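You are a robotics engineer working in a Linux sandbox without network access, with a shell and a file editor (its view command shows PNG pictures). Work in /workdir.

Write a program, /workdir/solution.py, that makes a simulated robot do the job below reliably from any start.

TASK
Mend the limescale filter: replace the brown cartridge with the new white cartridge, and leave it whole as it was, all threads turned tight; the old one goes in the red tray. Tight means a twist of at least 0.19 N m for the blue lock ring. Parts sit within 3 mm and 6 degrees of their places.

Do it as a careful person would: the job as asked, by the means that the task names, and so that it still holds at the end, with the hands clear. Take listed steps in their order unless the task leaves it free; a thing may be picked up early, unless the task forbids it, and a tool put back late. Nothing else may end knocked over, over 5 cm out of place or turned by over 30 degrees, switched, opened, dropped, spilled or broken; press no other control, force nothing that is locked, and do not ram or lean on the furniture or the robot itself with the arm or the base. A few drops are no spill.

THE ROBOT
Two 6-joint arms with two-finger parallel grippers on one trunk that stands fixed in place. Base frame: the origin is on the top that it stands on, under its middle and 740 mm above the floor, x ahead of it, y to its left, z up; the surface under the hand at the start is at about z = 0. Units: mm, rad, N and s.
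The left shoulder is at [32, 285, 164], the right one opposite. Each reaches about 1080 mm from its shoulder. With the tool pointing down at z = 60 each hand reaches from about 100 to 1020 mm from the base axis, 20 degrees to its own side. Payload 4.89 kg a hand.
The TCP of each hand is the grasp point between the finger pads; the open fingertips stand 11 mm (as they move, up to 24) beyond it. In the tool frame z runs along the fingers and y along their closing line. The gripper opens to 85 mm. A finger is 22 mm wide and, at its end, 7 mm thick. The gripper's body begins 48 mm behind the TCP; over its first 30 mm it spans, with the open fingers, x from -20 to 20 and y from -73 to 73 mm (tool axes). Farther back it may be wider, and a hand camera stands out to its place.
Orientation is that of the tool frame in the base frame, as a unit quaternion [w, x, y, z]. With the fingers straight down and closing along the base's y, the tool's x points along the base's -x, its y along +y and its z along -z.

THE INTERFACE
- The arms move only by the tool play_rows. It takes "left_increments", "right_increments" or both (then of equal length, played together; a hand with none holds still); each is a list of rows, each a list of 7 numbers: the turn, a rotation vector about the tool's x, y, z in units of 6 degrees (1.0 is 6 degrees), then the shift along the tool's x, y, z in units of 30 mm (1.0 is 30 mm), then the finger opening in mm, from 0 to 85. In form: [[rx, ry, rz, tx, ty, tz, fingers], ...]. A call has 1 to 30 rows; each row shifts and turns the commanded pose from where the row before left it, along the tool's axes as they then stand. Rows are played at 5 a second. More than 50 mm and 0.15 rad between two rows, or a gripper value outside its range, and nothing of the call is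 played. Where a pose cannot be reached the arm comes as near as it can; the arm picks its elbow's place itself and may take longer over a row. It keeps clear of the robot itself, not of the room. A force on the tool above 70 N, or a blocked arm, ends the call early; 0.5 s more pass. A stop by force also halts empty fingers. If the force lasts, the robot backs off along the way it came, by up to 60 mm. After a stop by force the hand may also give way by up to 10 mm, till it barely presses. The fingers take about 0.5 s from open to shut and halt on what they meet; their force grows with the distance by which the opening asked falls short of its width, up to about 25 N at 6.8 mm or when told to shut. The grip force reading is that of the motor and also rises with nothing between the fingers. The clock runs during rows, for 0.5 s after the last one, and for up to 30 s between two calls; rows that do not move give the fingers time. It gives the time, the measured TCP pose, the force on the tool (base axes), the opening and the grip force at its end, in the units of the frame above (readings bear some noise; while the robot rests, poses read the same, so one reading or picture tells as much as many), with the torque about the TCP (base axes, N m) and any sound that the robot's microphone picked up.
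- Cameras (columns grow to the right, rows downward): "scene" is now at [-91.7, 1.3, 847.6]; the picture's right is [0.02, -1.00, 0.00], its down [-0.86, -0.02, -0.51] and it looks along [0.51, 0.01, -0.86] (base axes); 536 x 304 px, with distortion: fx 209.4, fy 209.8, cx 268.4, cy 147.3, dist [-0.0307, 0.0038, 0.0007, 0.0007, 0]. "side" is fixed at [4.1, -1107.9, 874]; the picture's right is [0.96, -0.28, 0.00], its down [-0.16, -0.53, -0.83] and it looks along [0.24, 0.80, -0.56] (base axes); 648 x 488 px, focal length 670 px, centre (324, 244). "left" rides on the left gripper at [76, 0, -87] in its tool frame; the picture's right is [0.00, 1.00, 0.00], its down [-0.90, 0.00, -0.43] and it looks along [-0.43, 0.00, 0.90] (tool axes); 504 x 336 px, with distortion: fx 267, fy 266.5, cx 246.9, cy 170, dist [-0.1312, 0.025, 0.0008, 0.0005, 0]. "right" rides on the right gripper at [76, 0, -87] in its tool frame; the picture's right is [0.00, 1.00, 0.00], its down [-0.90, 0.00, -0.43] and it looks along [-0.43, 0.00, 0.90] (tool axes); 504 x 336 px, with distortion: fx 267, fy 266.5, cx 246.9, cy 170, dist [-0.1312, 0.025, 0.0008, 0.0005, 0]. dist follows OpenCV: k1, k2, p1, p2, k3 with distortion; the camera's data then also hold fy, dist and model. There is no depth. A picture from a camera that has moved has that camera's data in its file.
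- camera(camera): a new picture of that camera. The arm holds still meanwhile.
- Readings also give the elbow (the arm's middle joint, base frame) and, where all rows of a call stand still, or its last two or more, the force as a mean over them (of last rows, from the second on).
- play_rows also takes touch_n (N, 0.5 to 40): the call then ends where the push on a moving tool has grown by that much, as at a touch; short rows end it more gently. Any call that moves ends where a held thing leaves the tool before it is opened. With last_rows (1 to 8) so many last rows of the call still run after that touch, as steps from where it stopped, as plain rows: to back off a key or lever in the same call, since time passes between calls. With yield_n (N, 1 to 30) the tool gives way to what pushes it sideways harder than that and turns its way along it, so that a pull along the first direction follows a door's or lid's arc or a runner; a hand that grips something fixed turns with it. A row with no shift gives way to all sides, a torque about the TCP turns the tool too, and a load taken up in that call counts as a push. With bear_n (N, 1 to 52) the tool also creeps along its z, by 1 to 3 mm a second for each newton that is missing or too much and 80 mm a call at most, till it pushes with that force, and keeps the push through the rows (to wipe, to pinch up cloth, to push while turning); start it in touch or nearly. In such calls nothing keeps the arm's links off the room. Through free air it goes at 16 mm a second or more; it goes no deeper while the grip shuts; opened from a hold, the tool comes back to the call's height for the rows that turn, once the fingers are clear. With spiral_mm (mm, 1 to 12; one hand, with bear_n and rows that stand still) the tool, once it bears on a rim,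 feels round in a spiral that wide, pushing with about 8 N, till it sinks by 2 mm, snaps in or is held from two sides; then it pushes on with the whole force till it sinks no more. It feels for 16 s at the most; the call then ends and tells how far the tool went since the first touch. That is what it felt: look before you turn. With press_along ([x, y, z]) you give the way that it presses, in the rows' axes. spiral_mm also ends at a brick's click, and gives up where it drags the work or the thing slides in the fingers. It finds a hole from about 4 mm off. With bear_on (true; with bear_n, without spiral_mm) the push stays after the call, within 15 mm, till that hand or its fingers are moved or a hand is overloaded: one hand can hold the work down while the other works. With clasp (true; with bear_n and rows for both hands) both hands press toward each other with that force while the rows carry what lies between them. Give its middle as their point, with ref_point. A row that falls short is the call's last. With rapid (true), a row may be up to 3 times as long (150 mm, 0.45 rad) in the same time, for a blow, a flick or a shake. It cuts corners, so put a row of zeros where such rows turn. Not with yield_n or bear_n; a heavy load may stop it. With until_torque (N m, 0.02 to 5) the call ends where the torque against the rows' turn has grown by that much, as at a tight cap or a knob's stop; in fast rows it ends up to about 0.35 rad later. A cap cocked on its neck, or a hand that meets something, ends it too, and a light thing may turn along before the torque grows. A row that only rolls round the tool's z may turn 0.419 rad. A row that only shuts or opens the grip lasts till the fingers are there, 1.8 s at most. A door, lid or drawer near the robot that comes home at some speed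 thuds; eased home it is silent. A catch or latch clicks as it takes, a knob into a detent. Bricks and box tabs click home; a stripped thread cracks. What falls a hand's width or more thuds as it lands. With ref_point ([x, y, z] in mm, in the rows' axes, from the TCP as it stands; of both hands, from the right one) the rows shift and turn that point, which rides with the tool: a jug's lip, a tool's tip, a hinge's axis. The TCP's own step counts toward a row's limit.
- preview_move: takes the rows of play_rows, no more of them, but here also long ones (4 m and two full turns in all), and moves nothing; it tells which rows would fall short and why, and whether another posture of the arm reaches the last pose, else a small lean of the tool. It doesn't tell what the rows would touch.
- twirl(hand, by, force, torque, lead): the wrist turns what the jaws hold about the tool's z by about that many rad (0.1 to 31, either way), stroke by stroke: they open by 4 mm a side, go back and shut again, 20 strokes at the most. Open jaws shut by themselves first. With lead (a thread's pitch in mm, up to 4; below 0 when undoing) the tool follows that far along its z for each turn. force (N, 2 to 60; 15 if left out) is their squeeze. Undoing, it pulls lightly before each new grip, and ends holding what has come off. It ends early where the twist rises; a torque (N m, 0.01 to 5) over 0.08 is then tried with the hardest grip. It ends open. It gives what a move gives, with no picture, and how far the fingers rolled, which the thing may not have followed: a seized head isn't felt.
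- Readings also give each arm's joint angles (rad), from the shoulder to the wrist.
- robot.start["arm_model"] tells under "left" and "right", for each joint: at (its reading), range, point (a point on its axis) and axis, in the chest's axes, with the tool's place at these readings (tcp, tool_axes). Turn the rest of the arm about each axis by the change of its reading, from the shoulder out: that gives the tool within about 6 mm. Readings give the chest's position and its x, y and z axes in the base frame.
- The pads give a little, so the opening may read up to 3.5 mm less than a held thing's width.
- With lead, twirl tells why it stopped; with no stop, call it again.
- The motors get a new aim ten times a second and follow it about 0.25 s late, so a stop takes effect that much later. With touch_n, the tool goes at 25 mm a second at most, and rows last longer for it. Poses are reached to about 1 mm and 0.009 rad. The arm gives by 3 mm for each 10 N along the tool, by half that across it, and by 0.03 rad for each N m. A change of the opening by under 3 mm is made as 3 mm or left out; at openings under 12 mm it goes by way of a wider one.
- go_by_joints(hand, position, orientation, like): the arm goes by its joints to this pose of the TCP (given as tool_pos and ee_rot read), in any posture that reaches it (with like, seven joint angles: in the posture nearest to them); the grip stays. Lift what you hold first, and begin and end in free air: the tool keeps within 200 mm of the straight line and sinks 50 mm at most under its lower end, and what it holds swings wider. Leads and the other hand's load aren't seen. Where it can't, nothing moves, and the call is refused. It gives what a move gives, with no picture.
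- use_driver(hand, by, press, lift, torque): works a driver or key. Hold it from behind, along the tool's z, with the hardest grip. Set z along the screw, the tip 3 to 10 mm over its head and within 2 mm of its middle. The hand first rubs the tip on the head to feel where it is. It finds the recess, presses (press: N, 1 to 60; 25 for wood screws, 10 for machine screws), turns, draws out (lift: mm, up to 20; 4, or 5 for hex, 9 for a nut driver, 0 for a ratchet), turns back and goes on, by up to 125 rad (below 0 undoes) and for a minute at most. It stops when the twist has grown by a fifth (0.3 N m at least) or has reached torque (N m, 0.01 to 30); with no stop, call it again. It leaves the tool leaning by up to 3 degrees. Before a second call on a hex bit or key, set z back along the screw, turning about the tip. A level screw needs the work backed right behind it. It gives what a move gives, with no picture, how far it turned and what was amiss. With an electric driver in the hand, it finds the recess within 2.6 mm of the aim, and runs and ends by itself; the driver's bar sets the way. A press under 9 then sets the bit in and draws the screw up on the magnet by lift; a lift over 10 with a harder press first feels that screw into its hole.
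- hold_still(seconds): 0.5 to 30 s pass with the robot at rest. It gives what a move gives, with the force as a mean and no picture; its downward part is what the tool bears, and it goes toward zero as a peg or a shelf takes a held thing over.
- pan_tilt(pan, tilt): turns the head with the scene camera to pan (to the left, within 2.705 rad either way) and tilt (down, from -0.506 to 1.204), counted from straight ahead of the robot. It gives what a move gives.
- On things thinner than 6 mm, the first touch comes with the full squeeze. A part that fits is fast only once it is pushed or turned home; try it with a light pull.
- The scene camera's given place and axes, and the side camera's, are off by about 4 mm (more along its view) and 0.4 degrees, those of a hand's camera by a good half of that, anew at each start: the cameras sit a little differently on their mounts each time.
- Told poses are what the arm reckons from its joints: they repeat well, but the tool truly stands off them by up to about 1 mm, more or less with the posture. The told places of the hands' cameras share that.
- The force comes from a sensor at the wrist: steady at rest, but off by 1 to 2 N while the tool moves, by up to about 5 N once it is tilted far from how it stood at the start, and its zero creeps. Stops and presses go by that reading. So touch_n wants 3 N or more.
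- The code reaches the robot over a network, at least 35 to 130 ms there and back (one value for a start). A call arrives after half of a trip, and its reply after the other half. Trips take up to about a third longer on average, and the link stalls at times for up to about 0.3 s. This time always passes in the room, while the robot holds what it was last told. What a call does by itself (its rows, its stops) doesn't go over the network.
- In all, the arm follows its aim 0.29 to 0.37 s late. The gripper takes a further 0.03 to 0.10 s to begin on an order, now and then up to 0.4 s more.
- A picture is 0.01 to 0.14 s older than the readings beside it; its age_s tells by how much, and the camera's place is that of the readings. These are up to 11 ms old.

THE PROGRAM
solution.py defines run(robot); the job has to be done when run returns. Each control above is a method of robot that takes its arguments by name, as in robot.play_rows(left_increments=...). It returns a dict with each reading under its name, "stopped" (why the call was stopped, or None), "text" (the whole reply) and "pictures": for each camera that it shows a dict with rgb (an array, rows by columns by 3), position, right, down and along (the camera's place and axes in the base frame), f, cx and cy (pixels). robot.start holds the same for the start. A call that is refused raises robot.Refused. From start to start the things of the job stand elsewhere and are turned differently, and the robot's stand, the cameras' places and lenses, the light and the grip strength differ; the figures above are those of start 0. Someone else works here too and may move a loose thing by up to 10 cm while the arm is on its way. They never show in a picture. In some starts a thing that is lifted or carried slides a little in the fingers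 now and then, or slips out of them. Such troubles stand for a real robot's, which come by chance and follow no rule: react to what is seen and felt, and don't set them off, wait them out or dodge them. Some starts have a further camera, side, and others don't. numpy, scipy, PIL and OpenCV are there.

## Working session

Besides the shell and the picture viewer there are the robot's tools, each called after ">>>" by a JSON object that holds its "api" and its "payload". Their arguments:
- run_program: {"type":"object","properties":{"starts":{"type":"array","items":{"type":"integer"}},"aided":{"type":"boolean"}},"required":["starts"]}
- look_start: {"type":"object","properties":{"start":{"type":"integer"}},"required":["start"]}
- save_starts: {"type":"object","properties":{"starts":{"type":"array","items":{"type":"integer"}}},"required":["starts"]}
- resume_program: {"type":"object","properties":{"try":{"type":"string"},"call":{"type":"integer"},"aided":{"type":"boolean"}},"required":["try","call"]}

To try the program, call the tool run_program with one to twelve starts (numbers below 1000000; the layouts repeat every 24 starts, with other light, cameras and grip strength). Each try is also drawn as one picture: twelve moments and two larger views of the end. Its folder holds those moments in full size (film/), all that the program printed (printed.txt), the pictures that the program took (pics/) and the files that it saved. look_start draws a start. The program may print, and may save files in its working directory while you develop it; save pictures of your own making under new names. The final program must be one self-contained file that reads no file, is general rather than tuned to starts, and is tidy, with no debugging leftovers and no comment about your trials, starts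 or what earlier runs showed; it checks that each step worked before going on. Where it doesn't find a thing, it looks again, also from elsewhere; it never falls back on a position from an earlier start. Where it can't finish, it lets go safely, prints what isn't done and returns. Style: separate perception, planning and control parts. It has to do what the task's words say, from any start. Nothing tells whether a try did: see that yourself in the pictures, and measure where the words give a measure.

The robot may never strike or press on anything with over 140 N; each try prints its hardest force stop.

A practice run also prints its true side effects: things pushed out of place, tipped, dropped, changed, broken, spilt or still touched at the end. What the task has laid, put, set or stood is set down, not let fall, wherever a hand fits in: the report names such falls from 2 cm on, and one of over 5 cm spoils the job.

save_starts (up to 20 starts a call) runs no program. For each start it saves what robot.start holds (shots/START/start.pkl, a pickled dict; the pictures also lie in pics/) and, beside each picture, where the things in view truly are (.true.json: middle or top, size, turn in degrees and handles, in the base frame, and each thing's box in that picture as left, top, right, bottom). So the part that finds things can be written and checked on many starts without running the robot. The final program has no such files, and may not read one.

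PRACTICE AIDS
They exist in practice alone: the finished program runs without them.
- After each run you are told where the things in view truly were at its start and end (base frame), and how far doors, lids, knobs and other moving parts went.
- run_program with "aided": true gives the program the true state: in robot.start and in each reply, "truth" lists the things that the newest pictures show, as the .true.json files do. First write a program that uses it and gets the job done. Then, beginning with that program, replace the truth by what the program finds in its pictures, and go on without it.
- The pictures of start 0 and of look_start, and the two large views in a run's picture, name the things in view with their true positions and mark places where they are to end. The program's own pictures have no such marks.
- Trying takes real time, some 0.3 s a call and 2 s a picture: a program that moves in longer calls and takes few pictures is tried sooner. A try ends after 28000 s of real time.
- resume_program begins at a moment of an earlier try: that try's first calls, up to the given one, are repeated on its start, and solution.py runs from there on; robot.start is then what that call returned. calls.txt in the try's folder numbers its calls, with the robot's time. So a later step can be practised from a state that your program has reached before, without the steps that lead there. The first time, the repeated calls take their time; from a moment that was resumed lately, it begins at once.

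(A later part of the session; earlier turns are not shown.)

```bash
cd /workdir && ls && ls dev && wc -l dev/p*.py solution.py
```

```text
__pycache__
dev
pics
runs
shots
solution.py
start0
an.sh
bowl.py
build.sh
c1.py
col.py
data.py
dbg.py
dr.sh
e1.py
e10.py
e2.py
e3.py
e4.py
e5.py
e6.py
e7.py
e8.py
e9.py
ed.py
grid.py
ih5.pkl
inhand.pkl
lg.sh
lib0.py
lint.py
mont.py
mounts.pkl
old_p5.txt
p0_base.py
p1a_cam.py
p1b_fit.py
p1c_plate.py
p1d_find.py
p2_plan.py
p3_ctrl.py
p4_cell.py
p5a_ring.py
p5b_parts.py
p5c_job.py
see.py
sim.py
sim_dbg.py
sm.sh
solution_v030.py
solution_v031.py
solution_v034.py
solution_v035.py
t_248.py
t_b.py
t_b0.py
t_b2.py
t_bw.py
t_bw0.py
t_c.py
t_cal.py
t_d.py
t_dd.py
t_e.py
t_fd.py
t_g.py
t_h.py
t_ho.py
t_ih.py
t_ih2.py
t_ih3.py
t_ih4.py
t_ih5.py
t_ih6.py
t_l.py
t_l2.py
t_ld.py
t_lf.py
t_lf2.py
t_m.py
t_p.py
t_r.py
t_r2.py
t_r3.py
t_r4.py
t_rank.py
t_rank0.py
t_rg.py
t_s.py
t_sl.py
t_st.py
v035_parts
x1.py
x2.py
x3.py
x4.py
x5.py
x6.py
   118 dev/p0_base.py
   164 dev/p1a_cam.py
   127 dev/p1b_fit.py
    78 dev/p1c_plate.py
   154 dev/p1d_find.py
   367 dev/p2_plan.py
   143 dev/p3_ctrl.py
   220 dev/p4_cell.py
   143 dev/p5a_ring.py
   417 dev/p5b_parts.py
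   197 dev/p5c_job.py
  2020 solution.py
  4148 total
```

```bash
cd /workdir/dev && cat p0_base.py p1a_cam.py p1b_fit.py
```

```text
"""Replace the cartridge of a limescale filter with a two-armed robot.

The lock ring sits too far down the dome for a grip from above, so it is turned by a slanted hand
that circles the filter's axis while pressing the loose head onto the table. Dome and ring are then
set aside together, the cartridges are swapped, and the filter is closed and tightened again.

Parts: shared geometry, perception, planning, control, and the job. Units: mm, degrees, N, N m.
"""
import itertools
import math
from collections import namedtuple
from functools import cached_property

import cv2
import numpy as np
from scipy import ndimage
from scipy.optimize import least_squares
from scipy.sparse.csgraph import connected_components
from scipy.spatial import cKDTree
from scipy.spatial.transform import Rotation

# ======================================================================================
# Shared geometry
# ======================================================================================

UP = np.array([0.0, 0.0, 1.0])
SIDES = ("right", "left")

# A pose of the tool whose closing line is level. At tilt 0 the fingers point down; a positive tilt
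# leans the wrist toward the bearing `yaw`, with the hand camera on the upper side.
Pose = namedtuple("Pose", "p yaw tilt")

# How a round part sits in the fingers: the tool's tilt that stands it upright, and then the TCP's
# height over its foot and the distance of its axis ahead of the TCP, toward the camera's side.
# `roll` turns all that about the tool's z: it is 90 for a part that is held by its two ends.
Hold = namedtuple("Hold", "ahead grip tilt roll", defaults=(0.0,))


class Trouble(Exception):
    """A step could not be done."""


class Slipped(Trouble):
    """A held part has left the fingers."""

    def __init__(self, part):
        super().__init__(f"the {part.name} slipped out of the fingers")
        self.part = part


def unit(v):
    return v / np.linalg.norm(v, axis=-1, keepdims=True)


def wrap(angle):
    return (angle + 180.0) % 360.0 - 180.0


def bearing(v):
    return math.degrees(math.atan2(v[1], v[0]))


def toward(angle):
    return np.array([math.cos(math.radians(angle)), math.sin(math.radians(angle)), 0.0])


def at(xy, z):
    return np.array([xy[0], xy[1], z], float)


def apart(a, b):
    """Level distance between two places."""
    return math.hypot(a[0] - b[0], a[1] - b[1])


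def tool_axes(yaw, tilt):
    """Rotation matrix whose columns are the tool's x, y and z in the base frame."""
    out, c, s = toward(yaw), math.cos(math.radians(tilt)), math.sin(math.radians(tilt))
    return np.column_stack([s * UP - c * out, toward(yaw + 90.0), -c * UP - s * out])


def shifted(pose, by):
    return pose._replace(p=pose.p + by)


def raised(pose, z):
    return pose._replace(p=at(pose.p, z))


def held_at(hold):
    """A held part's foot and axis in the tool frame."""
    axes = tool_axes(0.0, hold.tilt) @ Rotation.from_euler("z", hold.roll, degrees=True).as_matrix()
    return axes.T @ (-hold.ahead, 0.0, -hold.grip), axes.T @ UP


def swung(hold, angle):
    """The hold after the part has swung by this angle about the ends of the finger pads."""
    pivot = np.array([0.0, 0.0, 12.0])
    ahead, _, grip = tool_axes(0.0, hold.tilt + angle) @ -pivot + tool_axes(0.0, hold.tilt) @ pivot
    return Hold(hold.ahead + ahead, hold.grip + grip, hold.tilt + angle)


def holding_pose(hold, foot, yaw):
    """The tool's pose that stands a held part upright on this place."""
    return Pose(foot + hold.ahead * toward(yaw) + hold.grip * UP, yaw, hold.tilt)


def hold_of(pose, foot, axis):
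    """The hold that fingers shut at this pose have on a part."""
    roll = 90.0 * (abs(toward(pose.yaw + 90.0) @ axis) > 0.7)
    axes = tool_axes(pose.yaw + roll, pose.tilt)
    tilt = math.degrees(math.atan2(axes[:, 0] @ axis, -axes[:, 2] @ axis))
    ahead, _, grip = tool_axes(0.0, tilt) @ axes.T @ (pose.p - foot)
    return Hold(ahead, grip, tilt, roll)


def drawn_back(pose, by):
    return shifted(pose, -by * tool_axes(pose.yaw, pose.tilt)[:, 2])


# ======================================================================================
# Perception
# ======================================================================================

# Margins, all positive inside the colour, over the log ratios red/green and blue/green.
COLOURS = {"blue": lambda r, b: (b - r - 0.12, b - 0.06),
           "green": lambda r, b: (-r - b - 0.09, -2 * r - 0.08),
           "red": lambda r, b: (r - 0.32, r + 2 * b + 0.08),
           "tan": lambda r, b: (-b - 0.75 * r, -b - 0.13, 2 * r - 0.16, b + 0.46),
           "grey": lambda r, b: (0.09 - np.abs(r + b), 0.13 - (r - b), 0.22 - (b - r)),
           "brass": lambda r, b: (-b - 0.27, r + 0.04, 0.08 - b - r)}


class View:
    """A picture with its camera. `mount` corrects a hand camera's place (mm) and turn (degrees)."""

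    def __init__(self, picture, mount=None, open_fingers=True):
        self.rgb = np.asarray(picture["rgb"], np.float32)
        self.height, self.width = self.rgb.shape[:2]
        self.focal = np.array([picture["f"], picture.get("fy", picture["f"])])
        self.centre = np.array([picture["cx"], picture["cy"]])
        self.dist = np.array(picture.get("dist", np.zeros(5)), float)
        u, _, vt = np.linalg.svd(np.array([picture[key] for key in ("right", "down", "along")], float))
        self._told = np.array(picture["position"], float), u @ vt
        self.set_mount(np.zeros(6) if mount is None else mount)
        self.clear = np.ones((self.height, self.width), bool)
        if open_fingers:
            rows, columns = np.mgrid[:self.height, :self.width]
            x, y = np.abs(columns - self.centre[0]) / self.focal[0], (rows - self.centre[1]) / self.focal[1]
            self.clear = ~((y > 0.12) & (x > 0.27) & (x < 0.33 + 1.5 * y)) & (y < 0.58)

    @cached_property
    def _chroma(self):
        """Log ratios of red and of blue to green, counted from the picture's grey."""
        smooth = cv2.GaussianBlur(self.rgb, (0, 0), 0.7)
        lit = np.log(smooth[self.clear & (smooth[..., 1] > 60)] + 1)
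        ratios, grey = lit[:, ::2] - lit[:, 1:2], np.array([0.0, -0.06])
        for spread in (0.3, 0.15, 0.08):
            near = ratios[np.abs(ratios - grey).max(1) < spread]
            grey = np.median(near, 0) if len(near) > 500 else grey
        red, blue = np.clip(grey, (-0.17, -0.2), (0.12, 0.08))
        logs = np.log(smooth * np.exp([-red, 0.0, -blue]) + 60)
        return logs[..., 0] - logs[..., 1], logs[..., 2] - logs[..., 1]

    def tint(self, colour, margin=0.0):
        """How surely each pixel lies inside this colour by that margin, from 0 to 1."""
        return np.clip(0.5 + (np.min(COLOURS[colour](*self._chroma), 0) - margin) / 0.08, 0, 1) * self.clear

    def set_mount(self, mount):
        place, axes = self._told
        self.place = place + mount[:3] @ axes
        self.axes = Rotation.from_rotvec(np.radians(mount[3:])).as_matrix() @ axes

    def project(self, points):
        local = (np.asarray(points) - self.place) @ self.axes.T
        depth = np.maximum(local[..., 2], 1e-3)
        x, y = np.clip(local[..., 0] / depth, -1.8, 1.8), np.clip(local[..., 1] / depth, -1.8, 1.8)
        k1, k2, p1, p2, k3 = self.dist
        r2 = x * x + y * y
        gain = 1 + r2 * (k1 + r2 * (k2 + r2 * k3))
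        return np.stack([x * gain + 2 * p1 * x * y + p2 * (r2 + 2 * x * x),
                         y * gain + 2 * p2 * x * y + p1 * (r2 + 2 * y * y)], -1) * self.focal + self.centre

    def rays(self, pixels):
        pixels = np.asarray(pixels, float)
        flat = cv2.undistortPointsIter(((pixels - self.centre) / self.focal).reshape(-1, 1, 2), np.eye(3), self.dist,
                                       None, None, (cv2.TERM_CRITERIA_COUNT, 20, 0)).reshape(pixels.shape)
        return np.concatenate([flat, np.ones_like(flat[..., :1])], -1) @ self.axes

    def on_level(self, pixels, z):
        """Where the pixels' rays meet the level plane at this height."""
        rays = self.rays(pixels)
        return self.place + rays * (z - self.place[2]) / np.minimum(rays[..., 2:], -1e-3)

    def sample(self, image, pixels):
        """Values of an image of this view at the pixels (an array of rows); 0 outside."""
        return cv2.remap(np.asarray(image, np.float32), pixels.astype(np.float32), None, cv2.INTER_LINEAR)

    def shows(self, points):
        pixels = self.project(np.reshape(points, (1, -1, 3)))
        return self.sample(self.clear, pixels)[0] > 0.99


def stereo_points(view, others, top=340.0):
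    """Places of the textured spots of a view, by matching it to two others on level planes."""
    def grey(v):
        return cv2.GaussianBlur(np.log(v.rgb.mean(2) + 12), (0, 0), 0.8)

    def box(image):
        return cv2.blur(image, (7, 7))

    step = 8
    grid = np.stack(np.meshgrid(np.arange(0, view.width, step), np.arange(0, view.height, step)), -1) + (step - 1) / 2
    size = (grid.shape[1] * step, grid.shape[0] * step)
    base = max(apart(view.place, other.place) for other in others)
    near, far = 1 / (view.place[2] - top), 1 / (view.place[2] + 40)
    levels = view.place[2] - 1 / np.linspace(far, near, int((near - far) * base * view.focal[0] / 0.8))
    a = grey(view)
    mean_a = box(a)
    var_a = box(a * a) - mean_a ** 2
    images = [(other, grey(other), cv2.erode(other.clear.astype(np.float32), np.ones((9, 9)), borderValue=0))
              for other in others]
    rays = view.rays(grid)
    scores = np.empty((len(levels), view.height, view.width), np.float32)
    for i, z in enumerate(levels):
        points = view.place + rays * (z - view.place[2]) / np.minimum(rays[..., 2:], -0.05)
        match = []
        for other, image, clear in images:
            pixels = cv2.resize(other.project(points).astype(np.float32), size)[:view.height, :view.width]
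            b = other.sample(image, pixels)
            mean_b = box(b)
            match.append(2 * (box(a * b) - mean_a * mean_b) / (var_a + box(b * b) - mean_b ** 2 + 1e-4)
                         * (other.sample(clear, pixels) > 0.99))
        scores[i] = np.min(match, 0)
    best, score = scores.argmax(0), scores.max(0)
    rival = np.where(np.abs(np.arange(len(levels))[:, None, None] - best) > 4, scores, -1).max(0)
    good = (score > 0.75) & (1 - rival > 2.0 * (1 - score) + 0.08) & (best < len(levels) - 1)
    good &= cv2.erode(view.clear.astype(np.uint8), np.ones((17, 17)), borderValue=0) > 0
    patches = np.where(good, best, -1).astype(np.int16)
    cv2.filterSpeckles(patches, -1, 40, 1)
    rows, columns = np.nonzero(patches >= 0)
    return view.on_level(np.column_stack([columns, rows]), levels[best[rows, columns]][:, None])


def clusters(points, reach):
    """A label for each point, shared by those that are linked by steps of at most this length."""
    tree = cKDTree(points)
    return connected_components(tree.sparse_distance_matrix(tree, reach), directed=False)[1]


def whole_panels(tops, cell):
    """Tops all over each large sloping face, such as a propped-up sheet, whose blank parts give no heights."""
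    tall, panels = tops[tops[:, 2] > 50], []
    groups = clusters(tall, 3.2 * cell)
    for label in np.flatnonzero(np.bincount(groups) >= 60):
        xy, z = tall[groups == label, :2], tall[groups == label, 2]
        middle = xy.mean(0)
        terms = np.column_stack([xy - middle, np.ones(len(z))])
        plane = least_squares(lambda p: terms @ p - z, np.linalg.lstsq(terms, z, rcond=None)[0], loss="cauchy", f_scale=8.0)
        on, slope = np.abs(plane.fun) < 20, np.linalg.norm(plane.x[:2])
        if on.mean() > 0.6 and slope > 0.5:
            uphill, level = (toward(bearing(plane.x) + turn)[:2] for turn in (0.0, 90.0))
            spans = (xy[on] - middle) @ level
            panels += [at(middle + along * level + (height - plane.x[2]) / slope * uphill, height)
                       for along in np.linspace(spans.min() - cell, spans.max() + cell, int(np.ptp(spans) / cell) + 3)
                       for height in np.arange(z[on].max() + cell, 40, -cell)]
    return np.reshape(panels, (-1, 3))


def height_map(points, cell=14.0):
    """Tops of whatever rises from the table, as (x, y, z) per cell; specks in the air are dropped."""
    points = points[(points[:, 2] > 12) & (np.abs(points[:, :2]).max(1) < 1100)]
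    voxels, counts = np.unique(np.floor(points / cell).astype(int), axis=0, return_counts=True)
    middles = (voxels[counts >= 4] + 0.5) * cell
    if len(middles) == 0:
        return middles
    groups = clusters(middles, 3.2 * cell)
    lowest = ndimage.minimum(middles[:, 2], groups, np.arange(groups.max() + 1))
    middles = middles[(lowest[groups] < 130) & (np.bincount(groups)[groups] >= 4)]
    middles = middles[np.argsort(-middles[:, 2])]
    tops = middles[np.unique(middles[:, :2], axis=0, return_index=True)[1]]
    return np.vstack([tops, whole_panels(tops, cell)])


# A part is seen by its coloured bands, given along its axis from its foot. `faces` tells which of a
# band's two end faces lie open to view.
Band = namedtuple("Band", "colour radius start end faces")
Part = namedtuple("Part", "name length width grip bands")
Sighting = namedtuple("Sighting", "foot axis support slid", defaults=(0.0,))     # `slid`: of the ring along the dome
Blob = namedtuple("Blob", "place narrow wide")
Patch = namedtuple("Patch", "colour z smallest largest")


def cartridge(name, colour):
    return Part(name, 76.0, 28.0, 58.0, (Band(colour, 13.8, 0.0, 17.0, (True, False)),
                                         Band(colour, 13.8, 69.7, 76.0, (False, True))))


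NEW = cartridge("white cartridge", "green")
OLD = cartridge("brown cartridge", "tan")
DOME = Part("dome with the lock ring", 86.0, 38.0, 63.0, (Band("blue", 28.8, 0.6, 18.6, (True, True)),))
RING = Part("lock ring", 18.0, 58.0, 0.0, (Band("blue", 28.8, -9.0, 9.0, (True, True)),))     # placed by its middle
RING_LEVEL = 9.6                    # the ring's middle over the dome's foot
DOME_DROOP = 0.15                   # the slope of its axis when the dome lies on its side
TRAY_RIM, TRAY_FLOOR = 30.0, 4.0
SEAT_Z, SPIGOT_Z = 42.0, 58.0       # dome and cartridge stand on the seat, round the spigot
RING_Z, PITCH, TURNS = 51.6, 2.0, 3.0


def across(axis):
    """Two unit vectors square to the axis and to each other."""
    u = unit(np.cross(axis, (1.0, 0.0, 0.0) if abs(axis[0]) < 0.8 else UP))
    return u, np.cross(axis, u)


def circle(axis, count):
    """Unit vectors all round the axis, square to it."""
    turn = np.linspace(0, 2 * np.pi, count, endpoint=False)
    return np.column_stack([np.cos(turn), np.sin(turn)]) @ across(axis)


def outline(view, foot, axis, band):
    """Points on the band's visible border, as offsets from the foot, and their outward normals in the picture."""
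    radial = circle(axis, 48)
    tangent = np.cross(axis, radial)
    points, tangents = [], []
    for level, sense, is_open in ((band.start, -1, band.faces[0]), (band.end, 1, band.faces[1])):
        rim = level * axis + band.radius * radial
        sight = unit(view.place - foot - rim)
        wall = np.sum(radial * sight, 1)
        face_shows = sense * sight[0] @ axis > 0
        keep = wall < 0 if face_shows and is_open else wall > (0.3 if face_shows else 0.0)
        if face_shows and not is_open and abs(sight[0] @ axis) > 0.6:
            continue
        points.append(rim[keep])
        tangents.append(tangent[keep])
    sight = view.place - foot
    level_sight = sight - axis * (sight @ axis)
    reach = np.linalg.norm(level_sight)
    if reach > max(1.5 * band.radius, 0.5 * abs(sight @ axis)):
        front, lean = level_sight / reach, band.radius / reach
        for sense in (-1, 1):
            edge = band.radius * (lean * front + sense * math.sqrt(1 - lean ** 2) * np.cross(axis, front))
            levels = np.arange(band.start + 1.5, band.end - 1, 1.5)[:, None]
            points.append(edge + levels * axis)
            tangents.append(np.tile(axis, (len(levels), 1)))
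    points, tangents = np.vstack(points), np.vstack(tangents)
    pixels = view.project(foot + points)
    normals = unit(view.project(foot + points + 0.1 * tangents) - pixels)[:, ::-1] * (1, -1)
    middle = view.project(foot + axis * (band.start + band.end) / 2)
    return points, normals * np.sign(np.sum(normals * (pixels - middle), 1))[:, None]


def find_edges(view, tint, pixels, normals, reach):
    """Along each normal, the offset (pixels) at which the colour ends, and whether it plainly does."""
    steps = np.arange(-reach - 3.0, reach + 3.01, 0.5)
    lines = pixels[:, None] + steps[:, None] * normals[:, None]
    colour = view.sample(tint, lines)
    sums = np.cumsum(colour, 1)
    drop = (2 * sums[:, 6:-6] - sums[:, :-12] - sums[:, 12:]) / 6 - 0.01 * np.abs(steps[6:-6])
    rough = steps[6:-6][drop.argmax(1)]
    near = np.arange(-3.0, 3.01, 0.25)
    for _ in range(2):
        lines = pixels[:, None] + (rough[:, None] + near)[..., None] * normals[:, None]
        profile = view.sample(view.rgb, lines)
        inside, outside = profile[:, 1:5].mean(1), profile[:, -5:-1].mean(1)
        contrast = inside - outside
        share = np.sum((profile - outside[:, None]) * contrast[:, None], 2) / (np.sum(contrast ** 2, 1)[:, None] + 1)
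        rough = rough + 0.25 * np.clip(share[:, 4:-4], 0, 1).sum(1) - 2.125
    return rough, (drop.max(1) > 0.4) & (view.sample(view.clear, lines).min(1) > 0.99)


def fit_bands(views, bands, layout, guess, spread, reaches=(7, 4, 2, 2)):
    """Fits a part's outline to the pictures.

    `layout` turns the unknowns into the part's foot and axis; `spread` tells how far each unknown is
    likely to lie from its guess. Returns the unknowns and the share of the outline found in the worst view.
    """
    guess = np.array(guess, float)
    unknowns, support = guess, 0.0
    tints = [{colour: view.tint(colour) for colour in {band.colour for band in bands}} for view in views]
    for reach in reaches:
        foot, axis = layout(unknowns)
        found, totals = [], []
        for view, tint in zip(views, tints):
            parts = []
            for band in bands:
                points, normals = outline(view, foot, axis, band)
                if len(points):
                    pixels = view.project(foot + points)
                    offsets, plain = find_edges(view, tint[band.colour], pixels, normals, reach)
                    parts.append((points, normals, np.sum(pixels * normals, 1) + offsets, plain))
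            points, normals, targets, plain = (np.concatenate(column) for column in zip(*parts))
            found.append((view, points[plain], normals[plain], targets[plain]))
            totals.append(len(points))

        def misses(trial):
            new_foot, new_axis = layout(trial)
            moved = [new_foot + points + np.cross(np.cross(axis, new_axis), points) for _, points, _, _ in found]
            return [np.sum(view.project(points) * normals, 1) - targets
                    for points, (view, _, normals, targets) in zip(moved, found)]

        def residuals(trial):
            edges = np.concatenate(misses(trial))
            return np.concatenate([edges / (1 + (edges / (0.35 * reach)) ** 2) ** 0.4, (trial - guess) / spread])

        unknowns = least_squares(residuals, unknowns, x_scale=spread, max_nfev=12).x
        support = min(np.sum(np.abs(miss) < 1.0) / total for miss, total in zip(misses(unknowns), totals))
    return unknowns, support
```

```bash
cd /workdir/dev && cat p1c_plate.py p1d_find.py
```

```text
# The head is known by the four holes in its steel plate and by the brass unions between them.
PLATE_HOLES = np.array([(50.0, 30.0), (-50.0, 30.0), (-50.0, -30.0), (50.0, -30.0)])
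PLATE_TOP = 5.2
MOUNT_SPREAD = np.array([1.4, 1.4, 2.6, 0.15, 0.15, 0.15])
Plate = namedtuple("Plate", "xy yaw holes pixels")


def on_plate(xy, yaw, offsets, z):
    offsets = np.asarray(offsets, float)
    return at(xy, z) + offsets[:, :1] * toward(yaw) + offsets[:, 1:] * toward(yaw + 90.0)


def dark_spots(view, near, half, cell=0.75):
    """Places of round dark spots of a plate hole's size."""
    steps = np.arange(-half, half, cell)
    grid = np.stack([*np.meshgrid(near[0] + steps, near[1] + steps), np.full((len(steps),) * 2, PLATE_TOP)], -1)
    pixels = view.project(grid)
    grey = cv2.GaussianBlur(np.log(view.sample(view.rgb.mean(2), pixels) + 20), (0, 0), 0.9 / cell)
    turns = np.linspace(0, 2 * np.pi, 12, endpoint=False)
    around = np.sort([np.roll(grey, np.round(6.5 / cell * np.array([math.cos(a), math.sin(a)])).astype(int), (0, 1))
                      for a in turns], 0)[1]
    depth = cv2.GaussianBlur(around - cv2.dilate(grey, np.ones((5, 5))), (0, 0), 1.0)
    peaks = (depth == cv2.dilate(depth, np.ones((11, 11)))) & (depth > 0.06)
    peaks &= ndimage.binary_erosion(view.sample(view.clear, pixels) > 0.99, iterations=12)
    spots = []
    for row, column in sorted(np.argwhere(peaks), key=lambda peak: -depth[tuple(peak)])[:24]:
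        spot = grid[row, column]
        for _ in range(2):
            radial = np.column_stack([np.cos(turns), np.sin(turns), 0 * turns])
            lines = spot + radial[:, None] * np.linspace(1.5, 6.5, 21)[:, None]
            profile = view.sample(view.rgb.mean(2), view.project(lines))
            low, high = np.median(profile[:, :3]), profile[:, -3:].mean(1, keepdims=True)
            rims = np.clip((high - profile) / np.maximum(high - low, 1.0), 0, 1).sum(1) * 0.25
            spot = spot + np.clip(rims - np.median(rims), -1.5, 1.5) @ radial / 6
        if abs(np.median(rims) + 1.4 - 4.0) < 1.0 and np.std(rims) < 0.7:
            spots.append(spot)
    return np.reshape(spots, (-1, 3))


def find_plate(view, near, half=190.0):
    """The head's plate within reach of a place, or None."""
    spots, brass = dark_spots(view, near, half), view.tint("brass")
    unions = [(sense * x, y) for sense in (-1, 1) for x in (38, 44, 50, 56) for y in (-6, 0, 6)]
    best, best_score = None, 2.3
    for (i, j), (a, b) in itertools.product(itertools.permutations(range(len(spots)), 2), ((0, 1), (1, 2), (0, 2), (1, 3))):
        model = PLATE_HOLES[b] - PLATE_HOLES[a]
        if abs(apart(spots[i], spots[j]) / np.linalg.norm(model) - 1) > 0.035:
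            continue
        yaw = bearing(spots[j] - spots[i]) - bearing(model)
        xy = ((spots[i] + spots[j]) / 2 - on_plate((0, 0), yaw, PLATE_HOLES[[a, b]], 0).mean(0))[:2]
        gaps = np.linalg.norm(on_plate(xy, yaw, PLATE_HOLES, PLATE_TOP)[:, None] - spots, axis=2)
        holes = np.nonzero(gaps.min(1) < 3.5)[0]
        golden = view.sample(brass, view.project(on_plate(xy, yaw, unions, 28.0))[None]).mean()
        score = len(holes) + golden - 0.02 * gaps.min(1)[holes].sum()
        if golden > 0.15 and score > best_score:
            best, best_score = Plate(xy, yaw, holes, view.project(spots[gaps.argmin(1)[holes]])), score
    return best and fit_plate([view], [best])[0]


def fit_plate(views, plates, with_mount=False):
    """One plate pose for all these sightings, the camera's mount if asked for, and the worst miss in pixels."""
    first = plates[0]
    flips = [2 * (abs(wrap(plate.yaw - first.yaw)) > 90) for plate in plates]

    def residuals(unknowns):
        corners = on_plate(unknowns[:2], unknowns[2], PLATE_HOLES, PLATE_TOP)
        misses = []
        for view, plate, flip in zip(views, plates, flips):
            if with_mount:
                view.set_mount(unknowns[3:])
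            misses.append((view.project(corners[(plate.holes + flip) % 4]) - plate.pixels).ravel())
        return np.concatenate(misses + [0.25 * unknowns[3:] / MOUNT_SPREAD[:len(unknowns) - 3]])

    fit = least_squares(residuals, np.r_[first.xy, first.yaw, np.zeros(6 * with_mount)], loss="soft_l1", f_scale=0.4)
    worst = np.abs(residuals(fit.x)).max()
    return first._replace(xy=fit.x[:2], yaw=fit.x[2]), fit.x[3:], worst


def blobs(view, colour, z, smallest, largest):
    """The patches of a colour within these widths (mm), taken as lying at this height."""
    found = []
    for margin in (0.0, 0.1):
        mask = cv2.morphologyEx((view.tint(colour, margin) > 0.5).astype(np.uint8), cv2.MORPH_CLOSE, np.ones((3, 3)))
        for contour in cv2.findContours(mask, cv2.RETR_EXTERNAL, cv2.CHAIN_APPROX_NONE)[0]:
            if cv2.contourArea(contour) >= 5:
                middle, sides, _ = cv2.minAreaRect(view.on_level(contour[:, 0], z)[:, :2].astype(np.float32))
                if smallest <= max(sides) <= largest and all(apart(middle, blob.place) > 4 for blob in found):
                    found.append(Blob(at(middle, z), min(sides), max(sides)))
    return found


def likely_places(views, tops, patches):
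    """Places that show these patches, those that do so most often first; pictures printed on tall things are left out."""
    tall = cKDTree(np.vstack([tops[tops[:, 2] > 160, :2], [(1e4, 1e4)]]))
    seen = np.reshape([(*blob.place, i) for i, (view, patch) in enumerate(itertools.product(views, patches))
                       for blob in blobs(view, *patch)
                       if np.linalg.norm(blob.place[:2]) < 750 and tall.query(blob.place[:2])[0] > 35], (-1, 4))
    places = []
    while len(seen):
        close = np.linalg.norm(seen[:, None, :2] - seen[:, :2], axis=2) < 55
        best = max(close, key=lambda group: len(set(seen[group, 3])))
        places.append(np.median(seen[best, :3], 0))
        seen = seen[np.linalg.norm(seen[:, :3] - places[-1], axis=1) > 90]
    return places


def bare_share(view, xy, radius):
    """The share of a disc on the table that shows the table's grey, or None if it is out of view."""
    disc = np.array([at(xy, 0) + r * toward(a) for r in np.linspace(0.2, 1, 5) * radius for a in range(0, 360, 15)])
    if view.shows(disc).all():
        return float(view.sample(view.tint("grey"), view.project(disc)[None]).mean())
    return None


def fit_part(views, part, foot, axis, spread):
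    """Refines a part's pose; `spread` is the doubt about its height (mm) and about its lean (rad)."""
    u = unit(np.cross(axis, UP)) if abs(axis[2]) < 0.9 else across(axis)[0]
    v = np.cross(u, axis)
    pivot = part.bands[-1].end * (1.0 if abs(axis[2]) > 0.9 else 0.5)

    def layout(unknowns):
        turned = unit(axis + unknowns[3] * u + unknowns[4] * v)
        return unknowns[:3] - pivot * turned, turned

    swing = spread[1] if abs(axis[2]) > 0.9 else 0.3
    unknowns, support = fit_bands(views, part.bands, layout, np.r_[foot + pivot * axis, 0, 0],
                                  np.array([30.0, 30.0, spread[0], swing, spread[1]]))
    return Sighting(*layout(unknowns), support)


def best_of(sightings):
    return max((s for s in sightings if s.support > 0.4), key=lambda s: s.support, default=None)


def find_cartridge(view, part, near, reach=170.0):
    """The best match for a standing or lying cartridge around a place, or None."""
    colour, guesses = part.bands[0].colour, []
    for top in blobs(view, colour, part.length + 4, 20, 45):
        guesses.append((top.place - part.length * UP, UP, (4.0, 0.005)))
    caps = blobs(view, colour, part.width * 0.6, 14, 45)
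    for a, b in itertools.permutations(caps, 2):
        if 54 < apart(a.place, b.place) < 80:
            axis = unit(b.place - a.place)
            middle = at((a.place + b.place) / 2 - 2.2 * axis, part.width / 2)
            guesses.append((middle - axis * part.length / 2, axis, (2.0, 0.04)))
    return best_of(fit_part([view], part, *guess) for guess in guesses if apart(guess[0], near) < reach)


def find_standing_dome(view, near, reach=170.0, z=0.0):
    """The dome as it stands upright in its ring at this height, or None."""
    return best_of(fit_part([view], DOME, at(blob.place, z), UP, (0.5, 0.005))
                   for blob in blobs(view, "blue", z + 12, 50, 80) if apart(blob.place, near) < reach)


def find_ring(view, near, reach=170.0):
    """The lock ring, flat or on its edge, or None. Which way round it lies is left open."""
    guesses = [(at(blob.place, RING_LEVEL), UP, (2.0, 0.08)) for blob in blobs(view, "blue", 12.0, 50, 80)]
    guesses += [(at(blob.place, RING.width / 2), unit(toward(yaw) - 0.12 * UP), (1.0, 0.2))
                for blob in blobs(view, "blue", 35.0, 48, 80) for yaw in range(0, 360, 24)]
    return best_of(fit_part([view], RING, *guess) for guess in guesses if apart(guess[0], near) < reach)


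def lip_vote(view, ring):
    """How surely, from -1 to 1, the ring's axis points to its lip: that face is even, the other shows a thin rim."""
    facing = ring.axis @ unit(view.place - ring.foot)
    face = ring.foot + math.copysign(RING.length / 2, facing) * ring.axis
    inner, outer = np.log(view.sample(view.rgb, view.project([face + r * circle(ring.axis, 60) for r in (23, 26)])) + 20)
    step = np.median(np.abs(inner - outer).mean(1))
    return np.interp(step, (0.03, 0.09), (1, -1)) * np.interp(facing, (-0.4, -0.15, 0.15, 0.4), (-1, 0, 0, 1))


def wall_contrast(view, start, axis):
    """How plainly both long edges of the clear dome show at each mm along this axis."""
    sideways = unit(np.cross(axis, view.place - start))
    offsets = np.outer((-1, 1), np.arange(13.5, 22.1, 0.5))[..., None] * sideways
    pixels = view.project(start + np.arange(54.0)[:, None, None] * axis + offsets.reshape(-1, 3))
    grey = np.log(view.sample(view.rgb.mean(2), pixels) + 20).reshape(len(pixels), 2, -1)
    ridges = ndimage.median_filter(grey[..., :-8] + grey[..., 8:] - 2 * grey[..., 4:-4], (13, 1, 1))
    return np.abs(ridges).max(2).min(1)


def fit_dome(views, ring):
    """The dome in its ring, from views of the ring from several sides. On a lying dome, the ring may have slid along."""
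    ring = fit_part(views, RING, ring.foot, ring.axis, (3.0, 0.2))
    to_lip = ring.axis * sum(lip_vote(view, ring) for view in views)
    if abs(ring.axis[2]) > 0.9:
        axis = math.copysign(1.0, to_lip[2]) * UP
        return Sighting(ring.foot - RING_LEVEL * axis, axis, ring.support)
    ways = []
    for sense, skew in itertools.product((1, -1), range(-12, 13, 2)):
        lip = ring.foot + sense * RING.length / 2 * ring.axis
        axis = unit(toward(bearing(sense * ring.axis) + skew) - DOME_DROOP * UP)
        walls = np.median([wall_contrast(view, lip + 14.0 * axis, axis) for view in views], 0)
        ways.append((walls.sum() * math.exp(to_lip @ axis), lip, axis, walls))
    _, lip, axis, walls = max(ways, key=lambda way: way[0])
    most = DOME.length - DOME.bands[0].end
    juts = min(most, 16.0 + np.argmax(np.cumsum(walls - 0.5 * np.median(walls[:12]))))
    fit_dome.walls = walls  #D
    return Sighting(lip - (DOME.length - juts) * axis, axis, ring.support, most - juts)


def find_tray(view, near, reach=220.0):
    trays = [blob for blob in blobs(view, "red", TRAY_RIM, 115, 155) if blob.narrow > 115 and apart(blob.place, near) < reach]
    return min(trays, key=lambda blob: apart(blob.place, near), default=None)


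def foot_height(view, part, xy, guess):
    """The height of the foot of a part that stands on this axis, and the share of its outline found."""
    unknowns, support = fit_bands([view], part.bands[-1:], lambda x: (at(xy, 0) + x, UP), [0, 0, guess],
                                  np.array([0.12, 0.12, 10.0]))
    return unknowns[2], support


def find_in_hand(view, part, place, axes, hold):
    """Measures anew how a part sits between the fingers of the tool at this pose, or gives None."""
    def layout(unknowns):
        foot, axis = held_at(Hold(*unknowns[:3]))
        return place + axes @ (foot + (0, unknowns[3], 0)), axes @ axis

    def best_fit(slides, leans, doubt):
        guesses = [swung(hold._replace(grip=hold.grip + slide), lean) for slide in slides for lean in leans]
        return max((fit_bands([view], part.bands, layout, [*guess[:3], 0.0], np.array([doubt, 6.0, 5.0, 0.5]), (12, 7, 4, 2, 2))
                    for guess in guesses), key=lambda fit: fit[1])

    unknowns, support = best_fit((0, 8), (0,), 1.0)
    if support < 0.55:
        far, far_support = best_fit((0, 12, 24, 36), (0, -8, 8, -16, 16, -30, 30, -46, 46), 4.0)
        if far_support > support + 0.15:
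            unknowns, support = far, far_support
    return Hold(*unknowns[:3]) if support > 0.35 else None
```

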